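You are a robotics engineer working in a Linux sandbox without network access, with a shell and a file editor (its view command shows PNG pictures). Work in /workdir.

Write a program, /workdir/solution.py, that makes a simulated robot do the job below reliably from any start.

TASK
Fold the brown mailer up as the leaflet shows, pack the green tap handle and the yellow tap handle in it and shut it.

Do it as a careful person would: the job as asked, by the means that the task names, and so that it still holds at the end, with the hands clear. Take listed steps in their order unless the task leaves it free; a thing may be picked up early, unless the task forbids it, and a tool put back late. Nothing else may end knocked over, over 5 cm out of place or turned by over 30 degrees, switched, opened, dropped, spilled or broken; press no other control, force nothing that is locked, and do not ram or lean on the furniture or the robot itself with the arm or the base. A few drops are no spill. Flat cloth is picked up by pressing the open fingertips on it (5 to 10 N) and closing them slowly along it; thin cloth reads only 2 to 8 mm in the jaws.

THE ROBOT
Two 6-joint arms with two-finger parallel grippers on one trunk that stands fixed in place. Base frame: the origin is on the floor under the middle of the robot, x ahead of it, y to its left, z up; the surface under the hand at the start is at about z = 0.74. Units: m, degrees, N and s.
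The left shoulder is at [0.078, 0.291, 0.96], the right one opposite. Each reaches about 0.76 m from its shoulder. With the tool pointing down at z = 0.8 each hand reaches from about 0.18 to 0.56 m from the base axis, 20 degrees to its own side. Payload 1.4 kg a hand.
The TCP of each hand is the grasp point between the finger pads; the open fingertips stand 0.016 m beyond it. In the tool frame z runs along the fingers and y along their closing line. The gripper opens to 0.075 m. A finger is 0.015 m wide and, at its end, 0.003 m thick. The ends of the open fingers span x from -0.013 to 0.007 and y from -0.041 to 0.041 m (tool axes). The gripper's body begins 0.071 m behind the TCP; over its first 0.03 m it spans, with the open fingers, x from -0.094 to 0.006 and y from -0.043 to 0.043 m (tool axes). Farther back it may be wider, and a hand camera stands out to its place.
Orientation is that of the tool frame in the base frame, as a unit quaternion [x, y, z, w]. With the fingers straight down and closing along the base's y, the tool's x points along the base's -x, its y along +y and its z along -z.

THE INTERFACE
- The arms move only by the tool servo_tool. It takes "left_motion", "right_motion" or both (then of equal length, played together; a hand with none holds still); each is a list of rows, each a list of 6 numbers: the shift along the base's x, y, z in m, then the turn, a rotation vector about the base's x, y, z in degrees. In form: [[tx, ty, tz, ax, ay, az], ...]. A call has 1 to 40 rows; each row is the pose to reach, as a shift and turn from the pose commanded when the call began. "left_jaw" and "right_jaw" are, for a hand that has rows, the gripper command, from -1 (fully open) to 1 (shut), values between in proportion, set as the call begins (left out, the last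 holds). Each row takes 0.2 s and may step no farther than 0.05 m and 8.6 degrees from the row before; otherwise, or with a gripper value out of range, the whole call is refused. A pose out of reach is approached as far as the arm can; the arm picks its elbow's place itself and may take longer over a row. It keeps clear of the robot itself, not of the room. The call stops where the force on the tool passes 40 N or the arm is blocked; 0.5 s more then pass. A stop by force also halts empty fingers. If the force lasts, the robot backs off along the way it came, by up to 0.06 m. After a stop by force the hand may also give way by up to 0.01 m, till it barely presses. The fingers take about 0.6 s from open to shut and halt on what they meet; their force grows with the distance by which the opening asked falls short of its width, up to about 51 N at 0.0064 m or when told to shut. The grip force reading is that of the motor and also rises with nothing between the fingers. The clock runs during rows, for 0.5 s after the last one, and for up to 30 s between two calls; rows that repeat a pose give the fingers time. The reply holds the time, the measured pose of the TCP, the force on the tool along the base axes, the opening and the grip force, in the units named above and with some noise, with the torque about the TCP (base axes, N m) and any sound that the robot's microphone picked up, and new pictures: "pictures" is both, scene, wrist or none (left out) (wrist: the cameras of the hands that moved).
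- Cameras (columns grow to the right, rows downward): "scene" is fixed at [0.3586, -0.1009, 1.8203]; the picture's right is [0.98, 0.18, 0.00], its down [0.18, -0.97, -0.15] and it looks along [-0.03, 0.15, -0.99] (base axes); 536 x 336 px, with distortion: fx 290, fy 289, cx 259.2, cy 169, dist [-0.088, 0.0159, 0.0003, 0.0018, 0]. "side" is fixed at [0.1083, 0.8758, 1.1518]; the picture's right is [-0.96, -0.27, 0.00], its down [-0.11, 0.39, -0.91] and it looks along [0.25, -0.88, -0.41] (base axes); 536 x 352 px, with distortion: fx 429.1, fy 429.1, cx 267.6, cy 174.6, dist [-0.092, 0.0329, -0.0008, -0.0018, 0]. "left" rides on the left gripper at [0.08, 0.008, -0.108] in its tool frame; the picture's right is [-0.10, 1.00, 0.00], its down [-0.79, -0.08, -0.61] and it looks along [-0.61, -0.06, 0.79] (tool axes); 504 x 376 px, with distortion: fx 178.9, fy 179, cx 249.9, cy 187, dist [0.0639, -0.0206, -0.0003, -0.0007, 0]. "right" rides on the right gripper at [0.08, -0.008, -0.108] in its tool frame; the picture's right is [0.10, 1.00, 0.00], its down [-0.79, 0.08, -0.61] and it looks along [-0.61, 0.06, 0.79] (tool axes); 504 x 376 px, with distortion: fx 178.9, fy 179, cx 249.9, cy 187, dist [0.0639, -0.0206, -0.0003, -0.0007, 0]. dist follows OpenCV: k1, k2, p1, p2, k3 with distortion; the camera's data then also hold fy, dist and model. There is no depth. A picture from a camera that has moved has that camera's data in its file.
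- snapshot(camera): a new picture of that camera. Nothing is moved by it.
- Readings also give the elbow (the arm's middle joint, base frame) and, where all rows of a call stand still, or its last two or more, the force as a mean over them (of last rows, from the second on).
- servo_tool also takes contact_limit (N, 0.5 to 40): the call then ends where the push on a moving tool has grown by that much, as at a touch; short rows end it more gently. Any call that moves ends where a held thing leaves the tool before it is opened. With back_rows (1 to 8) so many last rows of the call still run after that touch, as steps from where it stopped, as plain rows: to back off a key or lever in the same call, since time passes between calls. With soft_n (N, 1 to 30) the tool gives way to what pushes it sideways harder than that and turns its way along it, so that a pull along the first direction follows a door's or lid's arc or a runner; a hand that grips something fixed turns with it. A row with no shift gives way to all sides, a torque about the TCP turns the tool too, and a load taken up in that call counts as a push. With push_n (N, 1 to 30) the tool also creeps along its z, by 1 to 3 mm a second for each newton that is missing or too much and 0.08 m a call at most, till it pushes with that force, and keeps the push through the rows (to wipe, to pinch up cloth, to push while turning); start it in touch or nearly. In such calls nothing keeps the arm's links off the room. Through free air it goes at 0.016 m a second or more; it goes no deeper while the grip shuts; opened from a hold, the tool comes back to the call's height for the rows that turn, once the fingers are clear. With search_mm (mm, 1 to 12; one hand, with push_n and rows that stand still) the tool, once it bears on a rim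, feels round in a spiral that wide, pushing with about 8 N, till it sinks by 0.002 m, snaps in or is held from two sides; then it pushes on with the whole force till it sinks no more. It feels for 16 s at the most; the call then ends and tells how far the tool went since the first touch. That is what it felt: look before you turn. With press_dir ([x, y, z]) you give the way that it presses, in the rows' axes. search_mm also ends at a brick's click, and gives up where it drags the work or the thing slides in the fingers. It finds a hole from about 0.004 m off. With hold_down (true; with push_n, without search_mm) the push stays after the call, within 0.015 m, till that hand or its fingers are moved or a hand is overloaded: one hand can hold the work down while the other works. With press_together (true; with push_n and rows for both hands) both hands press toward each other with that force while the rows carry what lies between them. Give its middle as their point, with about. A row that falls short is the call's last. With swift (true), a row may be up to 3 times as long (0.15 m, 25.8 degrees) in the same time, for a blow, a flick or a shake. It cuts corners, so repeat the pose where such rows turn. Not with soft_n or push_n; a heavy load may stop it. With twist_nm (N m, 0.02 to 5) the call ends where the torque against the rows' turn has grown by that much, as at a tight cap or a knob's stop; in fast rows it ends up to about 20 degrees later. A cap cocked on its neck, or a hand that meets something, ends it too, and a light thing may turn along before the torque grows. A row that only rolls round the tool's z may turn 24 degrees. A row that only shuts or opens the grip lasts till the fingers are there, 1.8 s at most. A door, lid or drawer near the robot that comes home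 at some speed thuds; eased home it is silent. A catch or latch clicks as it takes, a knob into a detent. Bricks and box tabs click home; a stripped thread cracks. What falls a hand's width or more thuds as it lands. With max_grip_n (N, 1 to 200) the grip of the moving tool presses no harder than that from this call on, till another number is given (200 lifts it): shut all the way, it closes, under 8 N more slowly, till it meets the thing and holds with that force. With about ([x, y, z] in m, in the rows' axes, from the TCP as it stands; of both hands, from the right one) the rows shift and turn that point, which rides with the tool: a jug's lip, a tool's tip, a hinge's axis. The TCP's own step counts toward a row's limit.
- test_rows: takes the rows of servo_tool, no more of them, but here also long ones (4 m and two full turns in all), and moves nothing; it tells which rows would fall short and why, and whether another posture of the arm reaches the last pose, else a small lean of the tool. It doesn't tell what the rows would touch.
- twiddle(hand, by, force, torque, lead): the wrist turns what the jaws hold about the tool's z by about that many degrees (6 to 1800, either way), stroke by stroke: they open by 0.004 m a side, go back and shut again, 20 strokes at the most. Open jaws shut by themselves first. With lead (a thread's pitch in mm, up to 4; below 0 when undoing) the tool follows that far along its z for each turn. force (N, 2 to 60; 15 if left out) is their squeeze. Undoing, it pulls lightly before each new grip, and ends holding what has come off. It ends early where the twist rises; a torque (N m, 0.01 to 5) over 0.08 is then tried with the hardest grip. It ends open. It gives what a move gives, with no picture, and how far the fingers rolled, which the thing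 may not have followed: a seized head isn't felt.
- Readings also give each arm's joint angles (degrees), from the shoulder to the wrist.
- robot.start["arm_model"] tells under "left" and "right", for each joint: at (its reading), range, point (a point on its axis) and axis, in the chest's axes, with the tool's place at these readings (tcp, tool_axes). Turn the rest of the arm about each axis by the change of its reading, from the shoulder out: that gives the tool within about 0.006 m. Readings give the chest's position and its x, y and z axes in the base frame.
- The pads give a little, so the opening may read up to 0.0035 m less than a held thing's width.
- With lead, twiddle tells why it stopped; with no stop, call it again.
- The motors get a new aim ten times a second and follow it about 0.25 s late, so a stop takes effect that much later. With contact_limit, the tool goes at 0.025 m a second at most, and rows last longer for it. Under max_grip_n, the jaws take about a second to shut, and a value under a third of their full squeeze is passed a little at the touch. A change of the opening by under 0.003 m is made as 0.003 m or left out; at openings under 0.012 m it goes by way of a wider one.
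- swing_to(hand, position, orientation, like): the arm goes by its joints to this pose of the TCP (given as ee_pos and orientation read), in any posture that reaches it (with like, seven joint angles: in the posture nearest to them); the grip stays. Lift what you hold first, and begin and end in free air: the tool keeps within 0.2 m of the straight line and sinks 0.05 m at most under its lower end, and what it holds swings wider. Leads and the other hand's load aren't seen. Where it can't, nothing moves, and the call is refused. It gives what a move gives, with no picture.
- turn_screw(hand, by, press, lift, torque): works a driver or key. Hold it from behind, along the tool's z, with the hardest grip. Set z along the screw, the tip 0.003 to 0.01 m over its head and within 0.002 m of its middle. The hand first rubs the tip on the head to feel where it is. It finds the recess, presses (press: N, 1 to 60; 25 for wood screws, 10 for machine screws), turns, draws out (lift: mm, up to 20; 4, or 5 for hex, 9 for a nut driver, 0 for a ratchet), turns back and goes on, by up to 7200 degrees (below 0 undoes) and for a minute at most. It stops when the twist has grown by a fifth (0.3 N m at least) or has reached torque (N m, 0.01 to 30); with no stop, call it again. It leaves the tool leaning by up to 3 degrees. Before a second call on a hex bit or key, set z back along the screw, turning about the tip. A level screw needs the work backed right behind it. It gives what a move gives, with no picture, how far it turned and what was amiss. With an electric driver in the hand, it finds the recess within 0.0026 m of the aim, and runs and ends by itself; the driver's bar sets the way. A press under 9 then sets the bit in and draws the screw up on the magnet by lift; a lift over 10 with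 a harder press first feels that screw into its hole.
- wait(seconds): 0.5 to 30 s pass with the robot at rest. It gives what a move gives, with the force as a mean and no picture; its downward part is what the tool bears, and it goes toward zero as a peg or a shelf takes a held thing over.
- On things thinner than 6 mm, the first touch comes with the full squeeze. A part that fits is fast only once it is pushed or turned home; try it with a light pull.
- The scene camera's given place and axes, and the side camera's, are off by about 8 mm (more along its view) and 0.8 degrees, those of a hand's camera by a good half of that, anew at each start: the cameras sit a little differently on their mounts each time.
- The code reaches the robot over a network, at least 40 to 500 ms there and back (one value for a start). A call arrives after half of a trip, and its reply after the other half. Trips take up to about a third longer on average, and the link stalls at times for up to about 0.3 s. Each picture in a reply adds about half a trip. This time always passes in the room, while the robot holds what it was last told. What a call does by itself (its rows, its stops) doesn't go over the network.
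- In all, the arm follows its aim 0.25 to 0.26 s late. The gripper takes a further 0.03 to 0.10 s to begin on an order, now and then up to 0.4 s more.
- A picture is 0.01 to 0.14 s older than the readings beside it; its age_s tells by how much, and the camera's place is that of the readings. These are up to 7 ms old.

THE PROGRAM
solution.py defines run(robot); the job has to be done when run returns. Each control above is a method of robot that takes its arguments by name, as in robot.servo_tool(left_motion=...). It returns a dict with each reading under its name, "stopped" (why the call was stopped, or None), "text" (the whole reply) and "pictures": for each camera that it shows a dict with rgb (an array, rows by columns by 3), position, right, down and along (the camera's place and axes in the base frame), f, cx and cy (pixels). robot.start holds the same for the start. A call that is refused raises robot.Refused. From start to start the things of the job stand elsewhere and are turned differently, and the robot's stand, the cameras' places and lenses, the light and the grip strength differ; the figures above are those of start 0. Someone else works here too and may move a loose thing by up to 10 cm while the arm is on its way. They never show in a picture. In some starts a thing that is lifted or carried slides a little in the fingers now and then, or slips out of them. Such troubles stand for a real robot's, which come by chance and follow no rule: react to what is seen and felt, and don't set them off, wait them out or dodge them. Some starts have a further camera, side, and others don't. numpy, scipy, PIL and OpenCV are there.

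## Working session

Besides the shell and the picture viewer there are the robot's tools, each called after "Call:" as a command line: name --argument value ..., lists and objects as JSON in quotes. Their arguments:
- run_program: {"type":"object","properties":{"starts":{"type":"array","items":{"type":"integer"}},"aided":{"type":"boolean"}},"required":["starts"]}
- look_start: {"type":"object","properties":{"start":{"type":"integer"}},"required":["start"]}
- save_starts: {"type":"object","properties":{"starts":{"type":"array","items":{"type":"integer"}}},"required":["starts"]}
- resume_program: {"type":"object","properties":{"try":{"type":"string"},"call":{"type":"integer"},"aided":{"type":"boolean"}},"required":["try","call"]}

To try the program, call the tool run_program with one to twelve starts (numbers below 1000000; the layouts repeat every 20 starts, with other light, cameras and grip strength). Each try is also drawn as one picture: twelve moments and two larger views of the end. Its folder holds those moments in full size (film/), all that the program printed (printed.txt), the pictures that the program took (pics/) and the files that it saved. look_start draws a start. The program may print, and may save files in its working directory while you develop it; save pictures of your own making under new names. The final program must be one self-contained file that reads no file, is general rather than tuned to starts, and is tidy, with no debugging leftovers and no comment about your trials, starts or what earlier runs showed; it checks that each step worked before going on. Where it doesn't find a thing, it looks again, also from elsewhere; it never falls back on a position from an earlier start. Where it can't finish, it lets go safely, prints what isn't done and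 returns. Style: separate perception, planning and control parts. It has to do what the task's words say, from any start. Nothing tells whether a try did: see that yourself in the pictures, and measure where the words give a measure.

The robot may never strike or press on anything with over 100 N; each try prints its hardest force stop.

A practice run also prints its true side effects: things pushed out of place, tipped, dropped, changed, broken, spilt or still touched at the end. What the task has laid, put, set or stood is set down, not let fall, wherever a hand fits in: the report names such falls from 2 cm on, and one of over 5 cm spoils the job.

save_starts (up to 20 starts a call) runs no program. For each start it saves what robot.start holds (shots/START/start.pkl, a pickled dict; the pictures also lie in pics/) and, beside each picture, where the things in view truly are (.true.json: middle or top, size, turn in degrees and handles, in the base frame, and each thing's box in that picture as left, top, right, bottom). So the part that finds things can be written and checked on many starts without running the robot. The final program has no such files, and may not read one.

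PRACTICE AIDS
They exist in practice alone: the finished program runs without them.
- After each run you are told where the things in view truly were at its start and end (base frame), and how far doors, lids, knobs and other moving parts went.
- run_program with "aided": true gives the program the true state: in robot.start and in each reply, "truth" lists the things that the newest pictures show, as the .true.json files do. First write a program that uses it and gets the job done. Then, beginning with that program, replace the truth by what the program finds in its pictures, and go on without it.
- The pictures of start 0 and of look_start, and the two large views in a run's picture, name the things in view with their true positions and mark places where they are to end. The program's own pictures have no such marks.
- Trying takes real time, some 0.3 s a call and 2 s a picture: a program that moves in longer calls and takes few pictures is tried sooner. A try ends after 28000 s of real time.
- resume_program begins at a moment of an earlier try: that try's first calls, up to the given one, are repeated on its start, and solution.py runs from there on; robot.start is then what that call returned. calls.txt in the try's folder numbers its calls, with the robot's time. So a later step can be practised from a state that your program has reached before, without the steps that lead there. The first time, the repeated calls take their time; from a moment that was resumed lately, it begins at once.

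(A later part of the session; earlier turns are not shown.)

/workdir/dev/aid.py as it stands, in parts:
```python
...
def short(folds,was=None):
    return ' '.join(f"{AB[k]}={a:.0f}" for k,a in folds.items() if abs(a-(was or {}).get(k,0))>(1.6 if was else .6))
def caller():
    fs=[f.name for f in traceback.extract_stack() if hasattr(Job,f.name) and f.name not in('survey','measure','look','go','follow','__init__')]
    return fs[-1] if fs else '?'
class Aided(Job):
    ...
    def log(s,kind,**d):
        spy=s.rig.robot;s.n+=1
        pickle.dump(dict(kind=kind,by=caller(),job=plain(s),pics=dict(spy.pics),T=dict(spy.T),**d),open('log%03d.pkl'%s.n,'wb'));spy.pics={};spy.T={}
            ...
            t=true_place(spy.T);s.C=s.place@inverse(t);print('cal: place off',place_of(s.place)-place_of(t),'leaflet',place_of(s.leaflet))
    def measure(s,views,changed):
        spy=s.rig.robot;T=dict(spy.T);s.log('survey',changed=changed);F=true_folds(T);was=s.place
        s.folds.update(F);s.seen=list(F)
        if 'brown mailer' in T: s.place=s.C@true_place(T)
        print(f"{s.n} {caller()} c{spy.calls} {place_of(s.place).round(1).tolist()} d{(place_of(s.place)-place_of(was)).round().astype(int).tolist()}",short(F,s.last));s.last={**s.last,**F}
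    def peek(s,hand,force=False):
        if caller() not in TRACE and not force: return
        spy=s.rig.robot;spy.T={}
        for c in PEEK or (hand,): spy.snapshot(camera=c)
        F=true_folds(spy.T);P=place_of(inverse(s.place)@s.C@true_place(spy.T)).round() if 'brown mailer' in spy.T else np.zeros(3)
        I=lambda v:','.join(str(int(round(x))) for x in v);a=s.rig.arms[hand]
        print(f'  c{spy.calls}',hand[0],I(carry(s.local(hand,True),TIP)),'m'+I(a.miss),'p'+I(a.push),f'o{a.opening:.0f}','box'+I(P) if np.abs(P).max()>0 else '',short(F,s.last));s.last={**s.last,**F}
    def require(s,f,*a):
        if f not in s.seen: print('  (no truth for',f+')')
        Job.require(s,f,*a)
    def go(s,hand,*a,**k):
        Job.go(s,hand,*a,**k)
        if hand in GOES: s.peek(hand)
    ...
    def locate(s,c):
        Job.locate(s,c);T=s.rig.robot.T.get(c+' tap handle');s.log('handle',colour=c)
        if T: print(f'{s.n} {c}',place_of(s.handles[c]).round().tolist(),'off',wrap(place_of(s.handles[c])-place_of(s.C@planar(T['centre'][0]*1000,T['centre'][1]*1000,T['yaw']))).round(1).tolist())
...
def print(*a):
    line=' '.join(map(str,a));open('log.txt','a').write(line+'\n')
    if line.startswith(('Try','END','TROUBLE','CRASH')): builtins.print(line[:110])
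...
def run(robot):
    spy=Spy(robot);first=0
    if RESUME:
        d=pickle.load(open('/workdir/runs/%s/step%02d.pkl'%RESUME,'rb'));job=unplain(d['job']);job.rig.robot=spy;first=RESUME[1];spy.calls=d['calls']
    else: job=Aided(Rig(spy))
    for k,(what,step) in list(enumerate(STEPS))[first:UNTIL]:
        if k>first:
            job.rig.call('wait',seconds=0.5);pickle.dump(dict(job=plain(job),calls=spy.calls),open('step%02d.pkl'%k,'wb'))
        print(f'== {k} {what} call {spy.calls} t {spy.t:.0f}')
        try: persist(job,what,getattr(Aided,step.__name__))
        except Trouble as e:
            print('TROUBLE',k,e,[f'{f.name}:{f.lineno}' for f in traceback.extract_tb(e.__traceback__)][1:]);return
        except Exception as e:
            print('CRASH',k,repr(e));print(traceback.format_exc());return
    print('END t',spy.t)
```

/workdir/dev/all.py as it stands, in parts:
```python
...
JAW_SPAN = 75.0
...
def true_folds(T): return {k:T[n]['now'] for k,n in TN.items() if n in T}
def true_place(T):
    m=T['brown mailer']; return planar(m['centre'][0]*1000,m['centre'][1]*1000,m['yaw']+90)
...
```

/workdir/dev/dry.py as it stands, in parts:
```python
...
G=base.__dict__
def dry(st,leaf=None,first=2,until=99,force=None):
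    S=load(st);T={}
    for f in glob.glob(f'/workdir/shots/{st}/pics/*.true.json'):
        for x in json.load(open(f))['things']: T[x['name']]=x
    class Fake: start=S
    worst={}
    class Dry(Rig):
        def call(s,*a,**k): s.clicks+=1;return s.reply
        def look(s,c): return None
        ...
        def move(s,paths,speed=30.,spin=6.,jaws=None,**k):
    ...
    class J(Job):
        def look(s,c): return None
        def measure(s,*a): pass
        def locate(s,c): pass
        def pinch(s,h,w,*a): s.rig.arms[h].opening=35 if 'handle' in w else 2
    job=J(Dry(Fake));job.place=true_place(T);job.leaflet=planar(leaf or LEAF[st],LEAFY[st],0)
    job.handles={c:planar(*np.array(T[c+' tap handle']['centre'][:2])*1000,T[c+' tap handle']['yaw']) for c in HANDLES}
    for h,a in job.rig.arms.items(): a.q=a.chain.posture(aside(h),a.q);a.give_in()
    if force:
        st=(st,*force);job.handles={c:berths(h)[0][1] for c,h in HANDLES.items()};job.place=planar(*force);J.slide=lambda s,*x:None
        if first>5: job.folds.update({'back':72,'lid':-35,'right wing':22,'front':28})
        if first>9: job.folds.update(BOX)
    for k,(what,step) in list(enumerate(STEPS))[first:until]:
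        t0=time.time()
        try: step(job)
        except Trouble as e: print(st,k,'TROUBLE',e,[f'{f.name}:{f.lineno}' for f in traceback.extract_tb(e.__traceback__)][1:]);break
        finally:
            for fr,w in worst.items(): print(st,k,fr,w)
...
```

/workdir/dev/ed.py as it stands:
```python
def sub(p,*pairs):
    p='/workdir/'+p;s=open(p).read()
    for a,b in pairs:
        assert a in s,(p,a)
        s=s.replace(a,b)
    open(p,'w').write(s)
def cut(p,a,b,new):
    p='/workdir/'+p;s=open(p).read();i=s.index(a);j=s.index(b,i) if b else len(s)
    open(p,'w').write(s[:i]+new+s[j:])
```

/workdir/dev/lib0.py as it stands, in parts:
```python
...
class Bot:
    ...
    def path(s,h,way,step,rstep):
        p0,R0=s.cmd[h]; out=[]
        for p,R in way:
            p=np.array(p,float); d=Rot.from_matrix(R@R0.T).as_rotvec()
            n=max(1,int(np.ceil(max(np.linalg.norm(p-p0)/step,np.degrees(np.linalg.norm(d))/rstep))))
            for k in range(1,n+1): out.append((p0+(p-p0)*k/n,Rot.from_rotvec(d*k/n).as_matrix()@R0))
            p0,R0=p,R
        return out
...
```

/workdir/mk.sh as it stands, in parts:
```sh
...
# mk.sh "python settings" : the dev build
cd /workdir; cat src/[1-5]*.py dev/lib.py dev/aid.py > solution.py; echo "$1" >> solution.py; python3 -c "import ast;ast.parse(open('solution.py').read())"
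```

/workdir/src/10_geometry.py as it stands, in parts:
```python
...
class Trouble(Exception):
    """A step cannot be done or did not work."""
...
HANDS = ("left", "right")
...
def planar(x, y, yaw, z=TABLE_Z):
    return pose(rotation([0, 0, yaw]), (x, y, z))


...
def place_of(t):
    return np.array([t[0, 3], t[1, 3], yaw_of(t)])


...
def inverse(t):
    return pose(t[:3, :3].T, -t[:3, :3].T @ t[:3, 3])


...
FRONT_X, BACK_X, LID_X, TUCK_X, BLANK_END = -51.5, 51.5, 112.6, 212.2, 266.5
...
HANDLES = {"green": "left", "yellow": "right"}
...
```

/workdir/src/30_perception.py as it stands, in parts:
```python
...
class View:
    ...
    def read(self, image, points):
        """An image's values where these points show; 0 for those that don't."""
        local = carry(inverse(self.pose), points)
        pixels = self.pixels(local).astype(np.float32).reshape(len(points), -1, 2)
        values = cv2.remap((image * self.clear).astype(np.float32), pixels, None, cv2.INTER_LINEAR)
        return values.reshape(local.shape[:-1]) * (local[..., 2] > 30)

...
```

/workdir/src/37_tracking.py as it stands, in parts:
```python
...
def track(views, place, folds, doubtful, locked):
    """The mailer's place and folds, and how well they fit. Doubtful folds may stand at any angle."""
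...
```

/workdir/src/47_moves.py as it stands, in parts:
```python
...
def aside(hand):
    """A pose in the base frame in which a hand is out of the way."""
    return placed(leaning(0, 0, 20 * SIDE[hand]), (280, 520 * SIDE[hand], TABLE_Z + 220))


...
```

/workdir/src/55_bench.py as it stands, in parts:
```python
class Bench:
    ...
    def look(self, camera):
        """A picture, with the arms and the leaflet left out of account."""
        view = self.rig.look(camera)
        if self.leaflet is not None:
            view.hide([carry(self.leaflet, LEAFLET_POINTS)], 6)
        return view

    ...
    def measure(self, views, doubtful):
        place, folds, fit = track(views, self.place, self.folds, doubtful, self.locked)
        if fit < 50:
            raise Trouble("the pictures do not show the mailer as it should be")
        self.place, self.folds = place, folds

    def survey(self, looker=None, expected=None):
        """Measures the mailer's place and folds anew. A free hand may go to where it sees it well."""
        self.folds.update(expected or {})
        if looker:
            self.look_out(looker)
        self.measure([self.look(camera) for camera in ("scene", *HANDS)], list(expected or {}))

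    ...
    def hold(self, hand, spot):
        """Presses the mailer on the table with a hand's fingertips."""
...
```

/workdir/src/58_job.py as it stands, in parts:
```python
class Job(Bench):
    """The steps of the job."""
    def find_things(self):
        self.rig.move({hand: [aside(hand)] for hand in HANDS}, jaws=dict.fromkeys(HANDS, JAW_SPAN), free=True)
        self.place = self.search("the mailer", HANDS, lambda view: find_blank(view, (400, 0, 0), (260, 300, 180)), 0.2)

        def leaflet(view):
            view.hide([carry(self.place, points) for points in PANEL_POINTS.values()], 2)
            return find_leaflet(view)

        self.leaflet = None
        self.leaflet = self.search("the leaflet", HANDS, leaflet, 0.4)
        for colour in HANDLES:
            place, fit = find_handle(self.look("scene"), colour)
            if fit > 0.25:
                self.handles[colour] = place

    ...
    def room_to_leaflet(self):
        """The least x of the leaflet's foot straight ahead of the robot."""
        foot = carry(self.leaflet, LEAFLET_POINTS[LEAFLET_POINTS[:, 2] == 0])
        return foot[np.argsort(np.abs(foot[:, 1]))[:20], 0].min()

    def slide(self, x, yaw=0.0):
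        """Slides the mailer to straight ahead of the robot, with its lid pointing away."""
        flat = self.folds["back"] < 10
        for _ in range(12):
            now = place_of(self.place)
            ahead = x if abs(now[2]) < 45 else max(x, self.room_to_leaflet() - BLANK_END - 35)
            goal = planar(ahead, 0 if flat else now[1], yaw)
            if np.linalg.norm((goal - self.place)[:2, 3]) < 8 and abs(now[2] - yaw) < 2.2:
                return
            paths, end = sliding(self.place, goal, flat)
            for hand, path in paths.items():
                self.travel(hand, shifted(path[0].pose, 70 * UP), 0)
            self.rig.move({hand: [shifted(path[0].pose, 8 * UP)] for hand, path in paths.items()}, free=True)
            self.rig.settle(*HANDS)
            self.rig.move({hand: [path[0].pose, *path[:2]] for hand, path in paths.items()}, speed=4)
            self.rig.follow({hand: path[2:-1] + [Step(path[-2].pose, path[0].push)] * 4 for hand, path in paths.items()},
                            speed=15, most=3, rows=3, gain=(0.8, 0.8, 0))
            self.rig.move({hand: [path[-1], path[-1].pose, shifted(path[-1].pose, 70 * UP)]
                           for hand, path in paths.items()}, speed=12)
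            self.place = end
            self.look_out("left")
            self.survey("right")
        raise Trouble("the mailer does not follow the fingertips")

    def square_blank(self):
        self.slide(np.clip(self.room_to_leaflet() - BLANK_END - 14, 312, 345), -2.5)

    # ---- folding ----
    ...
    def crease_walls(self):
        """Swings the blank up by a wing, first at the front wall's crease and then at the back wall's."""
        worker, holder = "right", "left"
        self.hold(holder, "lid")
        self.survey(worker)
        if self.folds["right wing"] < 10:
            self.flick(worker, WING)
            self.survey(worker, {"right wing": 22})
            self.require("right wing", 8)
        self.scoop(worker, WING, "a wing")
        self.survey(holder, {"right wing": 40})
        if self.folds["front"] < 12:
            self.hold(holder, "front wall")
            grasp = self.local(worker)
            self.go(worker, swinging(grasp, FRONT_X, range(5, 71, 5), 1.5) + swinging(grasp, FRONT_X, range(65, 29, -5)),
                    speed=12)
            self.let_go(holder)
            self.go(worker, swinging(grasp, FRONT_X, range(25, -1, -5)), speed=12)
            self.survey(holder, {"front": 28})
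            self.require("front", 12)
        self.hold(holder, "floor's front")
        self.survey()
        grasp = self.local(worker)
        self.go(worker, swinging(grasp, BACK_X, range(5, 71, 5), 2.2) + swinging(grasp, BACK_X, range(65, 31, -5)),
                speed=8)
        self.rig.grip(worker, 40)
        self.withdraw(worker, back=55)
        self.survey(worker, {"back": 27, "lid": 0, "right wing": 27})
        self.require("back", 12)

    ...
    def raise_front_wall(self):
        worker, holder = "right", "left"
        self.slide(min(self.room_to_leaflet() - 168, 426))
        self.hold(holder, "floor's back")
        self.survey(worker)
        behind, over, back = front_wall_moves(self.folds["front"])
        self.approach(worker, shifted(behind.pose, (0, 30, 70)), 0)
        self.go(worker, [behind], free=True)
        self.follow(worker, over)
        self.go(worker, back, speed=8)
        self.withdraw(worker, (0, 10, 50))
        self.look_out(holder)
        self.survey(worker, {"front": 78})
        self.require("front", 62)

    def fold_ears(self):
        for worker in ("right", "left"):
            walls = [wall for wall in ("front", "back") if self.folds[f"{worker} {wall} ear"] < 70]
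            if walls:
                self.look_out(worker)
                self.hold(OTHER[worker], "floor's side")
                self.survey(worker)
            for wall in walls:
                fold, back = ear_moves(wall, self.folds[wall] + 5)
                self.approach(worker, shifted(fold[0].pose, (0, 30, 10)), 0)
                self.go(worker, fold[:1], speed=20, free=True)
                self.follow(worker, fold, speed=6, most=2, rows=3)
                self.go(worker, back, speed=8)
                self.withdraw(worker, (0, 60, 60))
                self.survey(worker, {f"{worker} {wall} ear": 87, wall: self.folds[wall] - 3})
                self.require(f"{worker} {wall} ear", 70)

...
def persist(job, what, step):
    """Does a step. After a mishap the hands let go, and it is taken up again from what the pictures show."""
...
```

```bash
cd /workdir; cat src/37_tracking.py; cat src/45_routes.py; cat src/32_finding.py
```

```text
NAMES = list(PANELS)


def descends(name, ancestor):
    return name is not None and (name == ancestor or descends(PANELS[name][0], ancestor))


def panel_edges(spacing=5.0):
    """Points along the outlines of all panels in the flat blank: their panels' numbers, places and directions."""
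    rows = []
    for number, (_, _, _, outline) in enumerate(PANELS.values()):
        corners = np.array([c[:2] for c in outline], np.float32)
        corners = corners[::int(np.sign(cv2.contourArea(corners, oriented=True)))]
        for a, b in zip(corners, np.roll(corners, -1, axis=0)):
            count = int(np.linalg.norm(b - a) / spacing)
            rows += [(number, *(a + (b - a) * (k + 0.5) / count), *unit(b - a)) for k in range(count)]
    rows = np.array(rows)
    return rows[:, 0].astype(int), at_height(rows[:, 1:3], CARD / 2), at_height(rows[:, 3:], 0.0)


RIDES = np.array([[descends(name, ancestor) for ancestor in NAMES] for name in NAMES])
EDGE_PANELS, EDGE_POINTS, EDGE_WAYS = panel_edges()


def first_hits(poses, rays):
    """The panel that each ray from a camera meets first (-1 for none), and after how many of its lengths."""
    origins = -np.einsum("kji,kj->ki", poses[:, :3, :3], poses[:, :3, 3])[:, None]
    ways = rays @ poses[:, :3, :3]
    lengths = (CARD / 2 - origins[..., 2]) / (ways[..., 2] + 1e-9)
    met = panel_at(origins + lengths[..., None] * ways) == np.arange(len(poses))[:, None]
    lengths = np.where(met & (lengths > 0), lengths, np.inf)
    return np.where(np.isfinite(lengths.min(axis=0)), lengths.argmin(axis=0), -1), lengths.min(axis=0)


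class Sketch:
    """The edges of some of the mailer's panels as they should show in a view."""

    def __init__(self, view, mailer, folds, shown):
        self.view = view
        self.poses = poses = mailer @ np.array(list(panel_poses(folds).values()))
        chosen = shown[EDGE_PANELS]
        panels = EDGE_PANELS[chosen]
        turns = poses[panels, :3, :3]
        points = np.einsum("nij,nj->ni", turns, EDGE_POINTS[chosen]) + poses[panels, :3, 3]
        ways = np.einsum("nij,nj->ni", turns, EDGE_WAYS[chosen])
        across = np.cross(unit(points), ways) * np.sign((points * turns[:, :, 2]).sum(axis=1, keepdims=True))
        outward, distances = -unit(across), np.linalg.norm(points, axis=1)
        points += turns[:, :, 2] * CARD / 2 * np.clip(4 * (outward * turns[:, :, 2]).sum(axis=1, keepdims=True), -1, 1)
        cover, lengths = first_hits(poses, points)
        beyond, _ = first_hits(poses, points + outward * (2 + 1.5 * distances / view.focal[0])[:, None])
        alike = np.abs((poses[beyond, :3, 2] * turns[:, :, 2]).sum(axis=1)) > cos(15)
        pixels = view.pixels(points)
        keep = ((points[:, 2] > 0.5 * distances) & (np.linalg.norm(across, axis=1) > 0.3)
                & ((cover == panels) | (lengths > 1 - 4 / distances)) & ((beyond < 0) | ~alike)
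                & (sample(view.clear.astype(np.float32), pixels) > 0.9))
        self.panels, self.points, self.outward = panels[keep], points[keep], outward[keep]
        self.pixels, self.normals = image_normals(view, self.points, ways[keep], self.outward)
        self.outermost = beyond[keep] < 0
        self.scale = np.abs(((view.pixels(self.points + self.outward) - self.pixels) * self.normals).sum(axis=1))

    def sharpness(self, offsets):
        """How clearly the picture has an edge so many pixels beside each point."""
        line = self.pixels[:, None] + self.normals[:, None] * offsets[..., None]
        slopes = cv2.remap(self.view.slopes, line.astype(np.float32), None, cv2.INTER_LINEAR)
        colour, shade = np.moveaxis((slopes.reshape(*line.shape, 2) * self.normals[:, None, None]).sum(axis=3), 2, 0)
        return np.where(self.outermost[:, None], -colour / 0.05, np.abs(shade) / 0.06)

    def score(self):
        """Above 0 as far as the picture has these edges, below 0 as far as it has not."""
        if not len(self.points):
            return 0.0
        sharpness = self.sharpness(np.maximum(self.scale, 0.7)[:, None] * [-1, 0, 1]).max(axis=1)
        return (np.clip(sharpness, 0, 1) - 0.5) @ (np.minimum(self.scale, 0.7) * np.where(self.outermost, 1, 0.6))

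    def offsets(self, reach):
        """How many mm outside of each point the picture's edge is, and the weight of that."""
        steps = np.linspace(-1, 1, 21)
        span = np.maximum(reach * self.scale, 1.5)
        share, height, k = strongest(self.sharpness(span[:, None] * steps) * (1 - 0.4 * steps ** 2), steps)
        weight = ramp(height, 0.3, 0.9) * (np.abs(share) < 0.85) * np.where(self.outermost, 1, 0.4)
        return share * span / self.scale, weight / (1.5 ** 2 + (0.8 / self.scale) ** 2)


CREASES = [(np.array([*point, CARD / 2]), np.array([*axis, 0.0])) for _, point, axis, _ in list(PANELS.values())[1:]]
ALL_PANELS = np.ones(len(NAMES), bool)
SIGHT_NOISE = np.array([0.6, 0.6, 0.6, 1.2, 1.2, 1.2])


def twist(point, axis):
    """The turn and the shift that a degree about an axis through this point makes."""
    return np.radians(np.r_[axis, np.cross(point, axis)])


FOLD_RANGES = {"front": (-3, 104), "back": (-3, 104), "lid": (-75, 98), "tuck": (-15, 120), "ear": (-20, 110),
               "wing": (-15, 130), "outer": (-3, 98), "top": (-6, 102), "inner": (-9, 112)}


class Tracker:
    """Fits the mailer's place and folds to some views of it, and allows for small errors of the hands' cameras."""

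    def __init__(self, views, place, folds, locked):
        self.views = views
        self.prior = np.r_[place_of(place), [folds[name] for name in NAMES[1:]], np.zeros(6 * len(views))]
        self.x = self.prior.copy()
        self.spread = np.r_[30, 30, 10, np.where(np.isin(NAMES[1:], list(locked)), 0.01, 4.0),
                            np.concatenate([SIGHT_NOISE * (0.1 if v.joints is None else 1) for v in views])]
        self.errors = np.arange(2 + len(NAMES), len(self.x)).reshape(-1, 6)

    @property
    def place(self):
        return planar(*self.x[:3])

    @property
    def folds(self):
        return dict(zip(NAMES[1:], self.x[3:]))

    def sketches(self, shown):
        return [Sketch(view, pose(None, error[3:]) @ turn_about(SIGHT_PIVOT, error[:3]) @ inverse(view.pose) @ self.place,
                       self.folds, shown) for view, error in zip(self.views, self.x[self.errors])]

    def score(self, shown):
        return sum(sketch.score() for sketch in self.sketches(shown))

    def jacobian(self, sketch, errors):
        """How far each edge point moves outward for a mm or a degree of each unknown."""
        mailer, turn = sketch.poses[0], inverse(sketch.view.pose)[:3, :3]
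        twists = np.zeros((len(self.x), 6))
        twists[:2, 3:], twists[2] = turn.T[:2], twist(mailer[:3, 3], turn[:, 2])
        twists[3:2 + len(NAMES)] = [twist(carry(t, point), t[:3, :3] @ axis)
                                    for t, (point, axis) in zip(sketch.poses[1:], CREASES)]
        twists[errors] = np.vstack([[twist(SIGHT_PIVOT, axis) for axis in np.eye(3)], np.eye(6)[3:]])
        jacobian = np.c_[np.cross(sketch.points, sketch.outward), sketch.outward] @ twists.T
        jacobian[:, 2:2 + len(NAMES)] *= RIDES[sketch.panels]
        return jacobian

    def refine(self, reaches, shown):
        """Draws the edges of these panels to the nearest ones in the pictures, within so many mm."""
        for reach in reaches:
            parts = [(self.jacobian(sketch, errors), *sketch.offsets(reach))
                     for sketch, errors in zip(self.sketches(shown), self.errors) if len(sketch.points)]
            if not parts:
                return
            jacobian, offsets, weights = map(np.concatenate, zip(*parts))
            step = np.zeros(len(self.x))
            for tolerance in (reach, reach / 2, reach / 3, reach / 3):
                trust = jacobian.T * weights / (1 + ((offsets - jacobian @ step) / max(tolerance, 1.5)) ** 2) / 3
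                step = np.linalg.solve(trust @ jacobian + np.diag(self.spread ** -2.0),
                                       trust @ offsets + (self.prior - self.x) / self.spread ** 2)
            self.x += step

    def seek(self, spans):
        """Goes to the place round about at which the card's colour fills the mailer's outline best."""
        patterns = []
        for sketch in self.sketches(ALL_PANELS):
            points, outward = sketch.points[sketch.outermost][::3], sketch.outward[sketch.outermost][::3]
            if len(points) > 5:
                points, weights = contrast(*(carry(inverse(sketch.poses[0]), points + way * outward) for way in (-9, 9)))
                patterns.append((sketch.view, sketch.view.card, points, weights * len(points)))
        if patterns:
            self.x[:3] = match(patterns, self.x[:3], spans, (12, 12, 5))[0]

    def scan(self, name):
        """Sets a fold to the angle at which the pictures have the most of the edges that turn with it."""
        k, angles, scores = 2 + NAMES.index(name), np.arange(*FOLD_RANGES[name.split()[-1]], 2.5), []
        for self.x[k] in angles:
            scores.append(self.score(RIDES[:, k - 2]) - 3 * min(abs(self.x[k] - self.prior[k]) / 20, 1))
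        self.x[k], self.spread[k] = angles[np.argmax(scores)], 20.0
        self.prior[k] = self.x[k]


def track(views, place, folds, doubtful, locked):
    """The mailer's place and folds, and how well they fit. Doubtful folds may stand at any angle."""
    doubtful = [name for name in NAMES if name in doubtful and name not in locked]
    shown = np.array([name not in locked or not name.endswith(("ear", "inner")) for name in NAMES])
    sure = shown & ~RIDES[:, np.isin(NAMES, doubtful) & (len(doubtful) < 4)].any(axis=1)
    near, far = (Tracker(views, place, folds, locked) for _ in range(2))
    far.seek((110, 110, 30))
    for tracker in (near, far):
        tracker.refine((10, 6, 4), sure)
    tracker = max(near, far, key=lambda t: t.score(sure))
    for name in doubtful:
        tracker.scan(name)
    tracker.refine((6, 4, 3), shown)
    return tracker.place, tracker.folds, tracker.score(shown)
DETOURS = [(0, 0, 60), (0, 0, 130), (0, 70, 20), (0, 80, 90), (0, 160, 60), (0, 150, 150), (-70, 0, 120),
           (-70, 120, 120), (60, 80, 120)]


class Router:
    """Finds a way for one arm through free air, past some things and the other arm."""

    def __init__(self, chain, side, opening, things, other):
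        self.chain, self.side = chain, side
        cloud = hand_cloud(opening)
        self.cloud = cloud[np.unique(np.round(cloud / 9), axis=0, return_index=True)[1]]
        self.trees = cKDTree(things), cKDTree(other)

    def gaps(self, q):
        """The gaps to the things, the other arm, the table and the trunk."""
        hand = carry(self.chain.forward(q), self.cloud)
        middles, radii = (part[8:] for part in link_balls(self.chain, q))
        gaps = [min(tree.query(hand, distance_upper_bound=45)[0].min(),
                    (tree.query(middles, distance_upper_bound=90)[0] - radii).min()) for tree in self.trees]
        return np.array(gaps + [min(distance(hand).min(), (distance(middles) - radii).min())
                                for distance in (lambda p: p[:, 2] - TABLE_Z, trunk_distance)])

    def marks(self, q):
        return carry(self.chain.forward(q), [TIP, (90, 0, -110), (-94, 0, -60), (-44, 0, -200)])

    def span(self, a, b):
        """About how far the hand goes between two postures."""
        return max(np.linalg.norm(self.marks(a) - self.marks(b), axis=1).max(), 2.0 * np.abs(a - b).max())

    def stops(self, q):
        """Postures near this one that may lead round an obstacle."""
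        tool = self.chain.forward(q)
        poses = [tool @ pose(None, (0, 0, -50))] + [shifted(tool, np.multiply(d, (1, self.side, 1))) for d in DETOURS]
        return [s for s in (self.chain.solve(t, q) for t in poses) if s is not None and self.chain.margin(s) > 8]

    def route(self, start, end, room):
        """Postures from start to end, the ends left out. Less room is asked for near an end that has less."""
        ends = [(self.marks(q), self.gaps(q)) for q in (start, end)]

        def clear(q):
            marks = self.marks(q)
            need = np.min([gaps - 3 + 0.25 * np.linalg.norm(marks - at, axis=1).max() for at, gaps in ends], axis=0)
            return np.all(self.gaps(q) >= np.minimum(need, room * np.array([1, 1, 1, 0.5])))

        def open_between(a, b):
            line = np.linspace(a, b, int(self.span(a, b) / 10) + 2)[1:-1]
            return all(map(clear, line[2::5])) and all(map(clear, line))

        if open_between(start, end):
            return []
        rest = self.chain.solve(placed(DOWN, (360, 330 * self.side, TABLE_Z + 200)), self.chain.rest)
        nodes = [start, end] + list(filter(clear, self.stops(start) + self.stops(end)
                                           + self.stops((start + end) / 2) + [rest]))
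        costs = np.array([[self.span(a, b) + 40 for b in nodes] for a in nodes])
        checked = set()
        while True:
            before = dijkstra(costs, indices=1, return_predecessors=True)[1]
            if before[0] < 0:
                return None
            way = [0]
            while way[-1] != 1:
                way.append(before[way[-1]])
            for i, j in zip(way, way[1:]):
                if (i, j) not in checked and not open_between(nodes[i], nodes[j]):
                    costs[i, j] = costs[j, i] = np.inf
                    break
                checked.add((i, j))
            else:
                return [nodes[i] for i in way[1:-1]]

    def allows(self, seed, tools):
        """Whether the arm can go through these poses of the tool, well within its range and clear of the things."""
        q = self.chain.posture(tools[0], seed)
        for tool in tools:
            q = None if q is None else self.chain.solve(tool, q)
            if q is None or self.chain.margin(q) < 6 or np.any(self.gaps(q) < [15, 15, 0, 8]):
                return False
        return True

    def plan(self, start, target):
        """Tool poses that lead from a posture to the target."""
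        end = self.chain.posture(target, start, LEEWAY)
        for room in () if end is None else (28.0, 18.0, 10.0):
            stops = self.route(start, end, room)
            if stops is not None:
                stops = [start] + stops + [end]
                return [self.chain.forward(q) for a, b in zip(stops, stops[1:])
                        for q in np.linspace(a, b, int(self.span(a, b) / 30) + 2)[1:]]
        raise Unreachable("an arm has no free way to where it has to go")


def spread_out(places, points):
    """A thing's points for many places (x, y, yaw) of it on the table."""
    c, s = cos(places[:, 2:]), sin(places[:, 2:])
    x, y, z = points.T
    return np.stack(np.broadcast_arrays(places[:, :1] + c * x - s * y, places[:, 1:2] + s * x + c * y, TABLE_Z + z), -1)


def match(patterns, guess, spans, steps):
    """The place (x, y, yaw) on the table at which a thing's patterns score best, and that score.

    A pattern is a view, an image of it, points of the thing and their weights.
    """
    def score(places):
        return sum(view.read(image, spread_out(places, points)) @ weights for view, image, points, weights in patterns)

    best, spans, steps = (np.array(a, float) for a in (guess, spans, steps))
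    while True:
        ticks = [np.arange(-n, n + 1) * step for n, step in zip(np.round(spans / steps), steps)]
        grid = best + np.stack(np.meshgrid(*ticks), axis=-1).reshape(-1, 3)
        scores = np.concatenate([score(part) for part in np.array_split(grid, len(grid) // 500 + 1)])
        best = grid[scores.argmax()]
        if steps[0] < 0.8:
            return best, scores.max()
        spans, steps = 1.5 * steps, steps / 2


def contrast(inside, outside):
    """Points and weights that score 1 where an image is 1 at the first points and -1 at the others."""
    return np.vstack([inside, outside]), np.r_[np.full(len(inside), 0.5 / len(inside)),
                                               np.full(len(outside), -0.5 / len(outside))]


def find_blank(view, guess, spans):
    """The flat blank's place, roughly, and how well it fits there."""
    points = contrast((OUTLINE - 10 * OUTLINE_NORMALS)[::3], (OUTLINE + 10 * OUTLINE_NORMALS)[::3])
    place, score = match([(view, view.card, *points)], guess, spans, (16, 16, 6))
    return planar(*place), score


def find_leaflet(view):
    """The leaflet's place, from its pale brown against the table's grey, and how well it fits there."""
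    def rim(inset):
        half, up = LEAFLET_WIDTH / 2 - inset, np.linspace(inset, LEAFLET_LENGTH - 60, 12)
        return on_leaflet(np.vstack([lattice([inset], np.linspace(-half, half, 24)), lattice(up, [-half, half])]))

    brown = 2 * ramp(view.warmth, 0.025, 0.07) - 1
    points = contrast(np.vstack([rim(5), rim(15), rim(60)]), np.vstack([rim(-5), rim(-15)]))
    place, score = match([(view, brown, *points)], (680, 0, 0), (210, 320, 20), (14, 20, 5))
    return planar(*place), score


def handle_colours(view, colour):
    """1 where the picture has the colour of a handle's body, -1 where it has that of its label."""
    if colour == "green":
        return ((ramp(view.greenness, 0.015, 0.05) - ramp(-view.greenness, 0.02, 0.07))
                * (1 - ramp(np.abs(view.warmth), 0.12, 0.2)))
    return ramp(view.greenness, 0.03, 0.07) * ramp(view.warmth, 0.15, 0.25) - ramp(-view.warmth, 0.04, 0.14)


def handle_pattern():
    points = lattice(np.arange(-59.5, 74, 3.0), np.arange(-16.5, 17, 3.0))
    points = at_height(points[np.abs(points[:, 1]) < np.interp(points[:, 0], *HANDLE_PROFILE.T)], HANDLE_TOP)
    label = (np.abs(points[:, 0] - 35) < 34) & (np.abs(points[:, 1]) < 14)
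    return contrast(points[~label], points[label])


HANDLE_PATTERN = handle_pattern()
TABLE_GRID = at_height(lattice(np.arange(150, 800, 6.0), np.arange(-720, 640, 6.0)), TABLE_Z + HANDLE_TOP)


def find_handle(view, colour, near=None, within=160.0):
    """A handle's place, anywhere or near a point, and how well it fits there."""
    image = handle_colours(view, colour)
    grid = TABLE_GRID if near is None else TABLE_GRID[np.linalg.norm(TABLE_GRID - near, axis=1) < within]
    labels = grid[view.read(image, grid) < -0.4]
    crowd = cKDTree(labels).query_ball_point(labels, 22, return_length=True)
    found = [((0, 0, 0), 0.0)]
    while len(labels) and len(found) < 6:
        middle = labels[crowd.argmax()]
        points, weights = HANDLE_PATTERN
        place, score = match([(view, image, points - [35, 0, 0], weights)], (*middle[:2], 0), (18, 18, 180), (6, 6, 10))
        found.append((place, score))
        others = np.linalg.norm(labels - middle, axis=1) > 45
        labels, crowd = labels[others], crowd[others]
    place, score = max(found, key=lambda item: item[1])
    return planar(*place) @ pose(None, (-35, 0, 0)), score
```

```bash
cd /workdir; cat dev/ed.py; cat dev/base.py; cat > /tmp/e.py <<'EOF'
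import sys; sys.path.insert(0,'/workdir/dev')
from ed import *
EOF
python3 - <<'EOF'
import re
p='/workdir/src/55_bench.py'
s=open(p).read()
s=s.replace('''self.measure([self.look(camera) for camera in ("scene", *HANDS)], list(expected or {}))''','''self.measure([self.rig.look(camera) for camera in ("scene", *HANDS)], list(expected or {}))''')
open(p,'w').write(s)
EOF
cat src/30_perception.py
```

```text
def sub(p,*pairs):
    p='/workdir/'+p;s=open(p).read()
    for a,b in pairs:
        assert a in s,(p,a)
        s=s.replace(a,b)
    open(p,'w').write(s)
def cut(p,a,b,new):
    p='/workdir/'+p;s=open(p).read();i=s.index(a);j=s.index(b,i) if b else len(s)
    open(p,'w').write(s[:i]+new+s[j:])
import pickle,glob,re,sys
for f_ in sorted(glob.glob('/workdir/src/[1-5]*.py'))+['/workdir/dev/lib.py']: exec(compile(open(f_).read(),f_,'exec'))
def load(st): return pickle.load(open(f'/workdir/shots/{st}/start.pkl','rb'))
class Aided(Job): pass
def logged(run,n):
    d=pickle.load(open(glob.glob(f'/workdir/runs/{run:03d}_*')[0]+'/log%03d.pkl'%n,'rb'));d['job']=j=unplain(d['job'])
    if 'brown mailer' in d['T']: d['place']=getattr(j,'C',np.eye(4))@true_place(d['T'])
    d['folds']={**j.folds,**true_folds(d['T'])}
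    return d
def logd(run,n):
    d=pickle.load(open(f'/workdir/runs/{run}/log%03d.pkl'%n,'rb'));d['job']=j=unplain(d['job'])
    if not hasattr(j.rig,'casts'): j.rig.casts=casts_of(int(run.split('start')[1]))
    if 'brown mailer' in d['T']: d['place']=getattr(j,'C',np.eye(4))@true_place(d['T'])
    d['folds']={**j.folds,**true_folds(d['T'])}
    return d
@lru_cache
def casts_of(st): return {c:colour_cast(p['rgb']) for c,p in load(st)['pictures'].items()}
class Fake:
    def __init__(s,pics): s.pics=pics
    def snapshot(s,camera):
        p=dict(s.pics[camera]);p['rgb']=cv2.imdecode(p['rgb'],1);return {'pictures':{camera:p}}
def views_of(d):
    j=d['job'];j.rig.robot=Fake(d['pics']);return [j.rig.look(c) for c in ('scene',*HANDS)]
def tile(ims,cols):
    h=max(i.shape[0] for i in ims);w=max(i.shape[1] for i in ims);rows=(len(ims)+cols-1)//cols
    W=np.zeros((h*rows,w*cols,3),np.uint8)
    for k,i in enumerate(ims): W[h*(k//cols):h*(k//cols)+i.shape[0],w*(k%cols):w*(k%cols)+i.shape[1]]=i
    return W
# ======================================================================================
# Perception
# ======================================================================================

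def ramp(values, low, high):
    return np.clip((values - low) / (high - low), 0, 1)


def colour_cast(rgb):
    """The tint of what is grey in a picture that shows more of the table than of the card."""
    rgb = np.asarray(rgb, np.float32) + 2
    grey = rgb.mean(axis=2, keepdims=True)
    tint = (rgb / grey)[((grey > 45) & (grey < 235))[..., 0]]
    warmth = tint[:, 0] - tint[:, 2]
    cast = np.median(tint[warmth <= np.median(warmth)], axis=0)
    for spread in (0.08, 0.05):
        cast = np.median(tint[np.abs(tint - cast).max(axis=1) < spread], axis=0)
    return cast


def camera_pose(picture):
    return pose(axes(picture["along"], picture["right"]), np.array(picture["position"]) * 1000)


class View:
    """One picture, with its lens and the pose (camera to base frame) at which it is taken to be."""

    def __init__(self, name, picture, cast):
        self.name = name
        self.rgb = (np.asarray(picture["rgb"], np.float32) + 2) / cast
        self.focal = np.array([picture["f"], picture.get("fy", picture["f"])])
        self.centre = np.array([picture["cx"], picture["cy"]])
        self.dist = np.array(picture.get("dist", np.zeros(5)), float)
        self.pose = self.given = camera_pose(picture)
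        self.grey = self.rgb.mean(axis=2)
        self.red_over_blue = self.rgb[..., 0] - self.rgb[..., 2]
        red, green, blue = np.moveaxis(cv2.GaussianBlur(self.rgb, (0, 0), 0.7), 2, 0)
        self.warmth = (red - blue) / (red + blue + 10)
        self.greenness = (2 * green - red - blue) / (2 * green + red + blue + 20)
        self.clear = np.ones(self.grey.shape, np.uint8)
        self.joints = None
        self.opening = None

    def pixels(self, local):
        """Pixels of points given in the camera's frame."""
        xy = local[..., :2] / np.maximum(local[..., 2:], 1.0)
        x, y = xy[..., 0], xy[..., 1]
        r2 = np.minimum(x * x + y * y, 3.5)
        k1, k2, p1, p2, k3 = self.dist
        bent = xy * (1 + r2 * (k1 + r2 * (k2 + r2 * k3)))[..., None]
        bent += np.stack([2 * p1 * x * y + p2 * (r2 + 2 * x * x), p1 * (r2 + 2 * y * y) + 2 * p2 * x * y], -1)
        return bent * self.focal + self.centre

    def project(self, points):
        return self.pixels(carry(inverse(self.pose), points))

    def read(self, image, points):
        """An image's values where these points show; 0 for those that don't."""
        local = carry(inverse(self.pose), points)
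        pixels = self.pixels(local).astype(np.float32).reshape(len(points), -1, 2)
        values = cv2.remap((image * self.clear).astype(np.float32), pixels, None, cv2.INTER_LINEAR)
        return values.reshape(local.shape[:-1]) * (local[..., 2] > 30)

    def hide(self, parts, margin=3):
        """Leaves out of account what these convex parts cover."""
        for part in parts:
            local = carry(inverse(self.pose), part)
            local = local[local[:, 2] > 30]
            if len(local) > 2:
                hull = cv2.convexHull(np.int32(np.round(self.pixels(local))))
                cv2.fillConvexPoly(self.clear, hull, 0)
                cv2.polylines(self.clear, [hull], True, 0, 2 * margin)

    @cached_property
    def slopes(self):
        """The gradients of the card's colour and of the grey, as shares of the brightness thereabouts."""
        bright = cv2.GaussianBlur(self.grey, (0, 0), 1.5) + 15
        return np.dstack([np.gradient(cv2.GaussianBlur(image, (0, 0), 0.7), axis=axis) / bright
                          for image in (self.red_over_blue, self.grey) for axis in (1, 0)])

    @property
    def card(self):
        """1 where the picture has the card's colour, -1 where it has not."""
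        return 2 * ramp(self.warmth, 0.1, 0.24) - 1


def sample(image, pixels):
    return map_coordinates(image, [pixels[..., 1], pixels[..., 0]], order=1, cval=np.nan)


def strongest(response, offsets):
    """Offset, to a fraction of a step, and height of the peak in each row."""
    response = np.nan_to_num(response)
    rows = np.arange(len(response))
    k = response[:, 1:-1].argmax(axis=1) + 1
    a, b, c = response[rows, k - 1], response[rows, k], response[rows, k + 1]
    shift = np.clip(0.5 * (a - c) / np.minimum(a - 2 * b + c, -1e-9), -1, 1)
    return offsets[k] + shift * (offsets[1] - offsets[0]), b, k


def image_normals(view, local, along, outward):
    """Pixels of edge points given in the camera's frame, and the edges' outward normals there."""
    uv = view.pixels(local)
    normals = unit((view.pixels(local + along) - uv)[:, ::-1] * [1, -1])
    return uv, normals * np.sign(((view.pixels(local + outward) - uv) * normals).sum(axis=1))[:, None]


def blank_outline(spacing=4.0):
    """Points on the top face's outline of the flat blank, with outward normals; slits are left out."""
    points, normals = [], []
    for _, _, _, outline in PANELS.values():
        corners = np.array([c[:2] for c in outline], float)
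        turn = np.sign(cv2.contourArea(corners.astype(np.float32), oriented=True))
        for a, b, (_, _, cut) in zip(corners, np.roll(corners, -1, axis=0), outline):
            length = np.linalg.norm(b - a)
            if cut and length > 5:
                count = max(1, int(length / spacing))
                points += [a + (b - a) * (k + 0.5) / count for k in range(count)]
                normals += [turn * np.array([b[1] - a[1], a[0] - b[0]]) / length] * count
    points, normals = np.array(points), np.array(normals)
    free = panel_at(points + 4.5 * normals) < 0
    return np.c_[points[free], np.full(free.sum(), CARD)], np.c_[normals[free], np.zeros(free.sum())]


def panel_map():
    """The panels' numbers in the flat blank at a pixel a mm, its origin at MAP_ORIGIN; -1 off the blank."""
    numbers = np.full((2 * MAP_ORIGIN, 2 * MAP_ORIGIN), -1, np.int16)
    for number, (_, _, _, outline) in enumerate(PANELS.values()):
        cv2.fillPoly(numbers, [np.int32(np.round([np.add(c[:2], MAP_ORIGIN) for c in outline]))], number)
    return numbers


def panel_at(points):
    ij = np.clip(points[..., :2] + MAP_ORIGIN + 0.5, 0, 2 * MAP_ORIGIN - 1).astype(int)
    return PANEL_MAP[ij[..., 1], ij[..., 0]]


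MAP_ORIGIN = 320
PANEL_MAP = panel_map()
OUTLINE, OUTLINE_NORMALS = blank_outline()


def find_outline(view, blank_to_camera, reach):
    """Where the card's colour ends near each point of the flat blank's outline: points, pixels, normals."""
    local, turn = carry(blank_to_camera, OUTLINE), blank_to_camera[:3, :3].T
    uv, normals = image_normals(view, local, np.cross(OUTLINE_NORMALS, [0, 0, 1]) @ turn, OUTLINE_NORMALS @ turn)
    offsets = np.arange(-reach - 4, reach + 4.01, 0.5)
    line = uv[:, None] + normals[:, None] * offsets[:, None]
    warmth, grey = sample(view.red_over_blue, line), sample(view.grey, line)
    fall = -gaussian_filter1d(np.nan_to_num(warmth), 2, axis=1, order=1)[:, 7:-7]
    offset, strength, k = strongest(fall, offsets[7:-7])
    rows = np.arange(len(uv))
    inside, outside = grey[rows, k], grey[rows, k + 14]
    good = (strength > 0.016 * inside) & (outside > 0.55 * inside) & np.isfinite(grey).all(axis=1) & (local[:, 2] > 30)
    good &= sample(view.clear.astype(np.float32), uv + normals * offset[:, None]) > 0.9
    if view.joints is not None:
        good &= uv[:, 1] < view.centre[1] + 70
    return OUTLINE[good], (uv + normals * offset[:, None])[good], normals[good]


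SIGHT_PIVOT = np.array([0, 0, 150.0])
ARM_NOISE = np.array([0.25, 0.25, 0.25, 0.8, 0.8, 0.8])


def pose_error(t):
    """A small move in a camera's frame, as a turn about and a shift of a point near the fingertips."""
    return np.r_[rotation_vector(t), carry(t, SIGHT_PIVOT) - SIGHT_PIVOT]


def align_blank(view, blank_to_camera, reaches=(14, 8, 4, 2, 2)):
    """The flat blank's pose in a camera's frame, from a guess; its weight, and how many edge points fit."""
    x = np.zeros(6)

    def moved(x):
        return pose(None, x[3:]) @ turn_about(SIGHT_PIVOT, x[:3]) @ blank_to_camera

    for reach in reaches:
        points, pixels, normals = find_outline(view, moved(x), reach)
        fit = least_squares(lambda x: np.r_[((view.pixels(carry(moved(x), points)) - pixels) * normals).sum(axis=1),
                                            x[:3] / 12, x[3:] / 33], x, loss="cauchy", f_scale=reach / 6)
        x = fit.x
    covariance = np.linalg.inv(fit.jac.T @ fit.jac + 1e-4 * np.eye(6)) + np.diag(ARM_NOISE ** 2)
    return moved(x), np.linalg.inv(np.linalg.cholesky(covariance)), int((np.abs(fit.fun[:-6]) < 0.8).sum())


FINGER_EDGES = (((7, 2.6, 13), (7, 4.85, 0), (0, 1, 0)), ((7, 4.8, 0), (7, 6.3, -9), (0, 1, 0)),
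                ((7, 7.5, -13), (7, 19.6, -42), (0, 1, 0)), ((-6.8, 0.3, 15.8), (-30.6, 0.3, -17.4), (0, -1, 0)))


def finger_edges(opening):
    """Points, directions and outward normals of the fingers' outlines as the hand's camera sees them."""
    points, along, outward = [], [], []
    for s in (1, -1):
        flip = np.array([1, s, 1])
        for a, b, out in FINGER_EDGES:
            a, b = ((np.array(p) + [0, opening / 2, 0]) * flip for p in (a, b))
            for share in np.linspace(0.05, 0.95, 8):
                points.append(a + (b - a) * share)
                along.append(unit(b - a))
                outward.append(np.array(out) * flip)
    return np.array(points), np.array(along), np.array(outward, float)


def find_fingers(views, mount):
    """How far a hand's camera sits from its given place, from the outline of the fingers in its pictures."""
    view = views[0]
    bright = np.log(np.max([v.rgb.max(axis=2) for v in views], axis=0) + 10)
    points, along, outward = finger_edges(np.median([v.opening for v in views]))
    shift = np.zeros(3)
    for reach in (12, 8, 4, 2):
        to_camera = inverse(pose(None, shift) @ mount)
        turn = to_camera[:3, :3].T
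        uv, normals = image_normals(view, carry(to_camera, points), along @ turn, outward @ turn)
        offsets = np.arange(-reach - 3, reach + 3.01, 0.5)
        profile = np.exp(sample(bright, uv[:, None] + normals[:, None] * offsets[:, None]))
        offset, _, _ = strongest(gaussian_filter1d(profile, 2, axis=1, order=1)[:, 5:-5], offsets[5:-5])
        pixels = uv + normals * offset[:, None]
        fit = least_squares(lambda x: np.r_[((view.pixels(carry(inverse(pose(None, x) @ mount), points)) - pixels)
                                             * normals).sum(axis=1), x / 10], shift, loss="cauchy", f_scale=reach / 5)
        shift = fit.x
    return shift
```

```bash
cd /workdir; cat > /tmp/e.py <<'EOF'
import sys; sys.path.insert(0,'/workdir/dev')
from ed import *
sub('src/58_job.py',
('''    def slide(self, x, yaw=0.0):
        """Slides the mailer to straight ahead of the robot, with its lid pointing away."""''',
'''    def slide(self, x, yaw, leeway):
        """Slides the mailer to straight ahead of the robot, with its lid pointing away, to within so many mm."""'''),
('''if np.linalg.norm((goal - self.place)[:2, 3]) < 8 and abs(now[2] - yaw) < 2.2:''','''if np.linalg.norm((goal - self.place)[:2, 3]) < leeway and abs(now[2] - yaw) < 0.28 * leeway:'''),
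('''    def square_blank(self):
        self.slide(np.clip(self.room_to_leaflet() - BLANK_END - 14, 312, 345), -2.5)
''','''    def square_blank(self, leeway=8):
        self.slide(np.clip(self.room_to_leaflet() - BLANK_END - 14, 312, 345), -2.5, leeway)

    def push_out(self, leeway=8):
        """With its lid raised, the mailer has room farther from the robot."""
        self.slide(min(self.room_to_leaflet() - 168, 426), 0, leeway)
'''),
('''        worker, holder = "right", "left"
        self.hold(holder, "lid")
''','''        worker, holder = "right", "left"
        self.square_blank(leeway=30)
        self.hold(holder, "lid")
'''),
('''        self.slide(min(self.room_to_leaflet() - 168, 426))
''','''        self.push_out()
'''),
('''    def fold_ears(self):
''','''    def fold_ears(self):
        self.push_out(leeway=35)
'''),
('''        self.rig.move({hand: [aside(hand)] for hand in HANDS}, jaws=dict.fromkeys(HANDS, JAW_SPAN), free=True)
        self.place = self.search''','''        self.rig.move({hand: [aside(hand)] for hand in HANDS}, jaws=dict.fromkeys(HANDS, JAW_SPAN), free=True)
        self.leaflet = None
        self.place = self.search'''),
('''        self.leaflet = None
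        self.leaflet = self.search''','''        self.leaflet = self.search'''),
)
cut('dev/aid.py','    def measure(s,views,changed):','    def peek(','''    def measure(s,views,changed):
        spy=s.rig.robot;T=dict(spy.T);s.log('survey',changed=changed);F=true_folds(T);was=s.place;t0=time.process_time()
        place,folds,fit=track(views,s.place,s.folds,changed,s.locked)
        e=place_of(place)-place_of(s.C@true_place(T)) if 'brown mailer' in T else np.full(3,np.nan)
        bad=' '.join(f"{AB[k]}~{folds[k]:.0f}/{a:.0f}" for k,a in F.items() if abs(folds[k]-a)>3.5)
        print(f"{s.n} {caller()} c{spy.calls} {place_of(place).round(1).tolist()} d{(place_of(place)-place_of(was)).round().astype(int).tolist()} e{e.round(1).tolist()} fit{fit:.0f}",short(F,s.last),'|',bad);s.last={**s.last,**F}
        if fit<50: raise Trouble("the pictures do not show the mailer as it should be")
        s.place,s.folds=place,folds
    def regauge(s,c,grasp):
        g=Job.regauge(s,c,grasp);T=s.rig.robot.T.get(c+' tap handle');a=s.rig.arms[HANDLES[c]]
        if T: print('  regauge',c,round(g[0,3],1),'true',(inverse(s.C@planar(T['centre'][0]*1000,T['centre'][1]*1000,T['yaw']))@a.pose)[:2,3].round(1),'o',round(a.opening,1))
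        return g
''')
cut('dev/aid.py','    def require(s,f,*a):','    def go(','')
cut('dev/aid.py','        try: persist(','        except Exception','''        try:
            if not persist(job,what,getattr(Aided,step.__name__)): print('TROUBLE',k,what);return
''')
sub('dev/dry.py',('first=2,','first=1,'),('first>5','first>4'),('first>9','first>8'),("        def locate(s,c): pass\n","        def locate(s,c): pass\n        def regauge(s,c,g): return g\n"),('J.slide=lambda s,*x:None','J.slide=lambda s,*x,**k:None'))
EOF
python3 /tmp/e.py; cd dev; time python3 dry.py 0,3
```

```text
0 2 square_blank/slide:163 {'arms': 4}
0 3 crease_walls:212 {'joint': 7}
0 3 crease_walls/hold:218 {'trunk': 2}
0 5 raise_front_wall:254 {'trunk': 3}
0 11 fold_wings/fold_wing/approach:420 {'joint': 2}
0 11 fold_wings/fold_wing:420 {'joint': 6}
0 12 TROUBLE an arm has no free way to where it has to go ['shut_lid:434', 'approach:54', 'travel:50', 'plan:89']
3 5 raise_front_wall:254 {'trunk': 4}
3 11 fold_wings/fold_wing/approach:420 {'joint': 2}
3 11 fold_wings/fold_wing:420 {'joint': 6}
3 12 TROUBLE an arm has no free way to where it has to go ['shut_lid:434', 'approach:54', 'travel:50', 'plan:89']
real	0m45.878s
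user	0m45.609s
sys	0m0.166s
```

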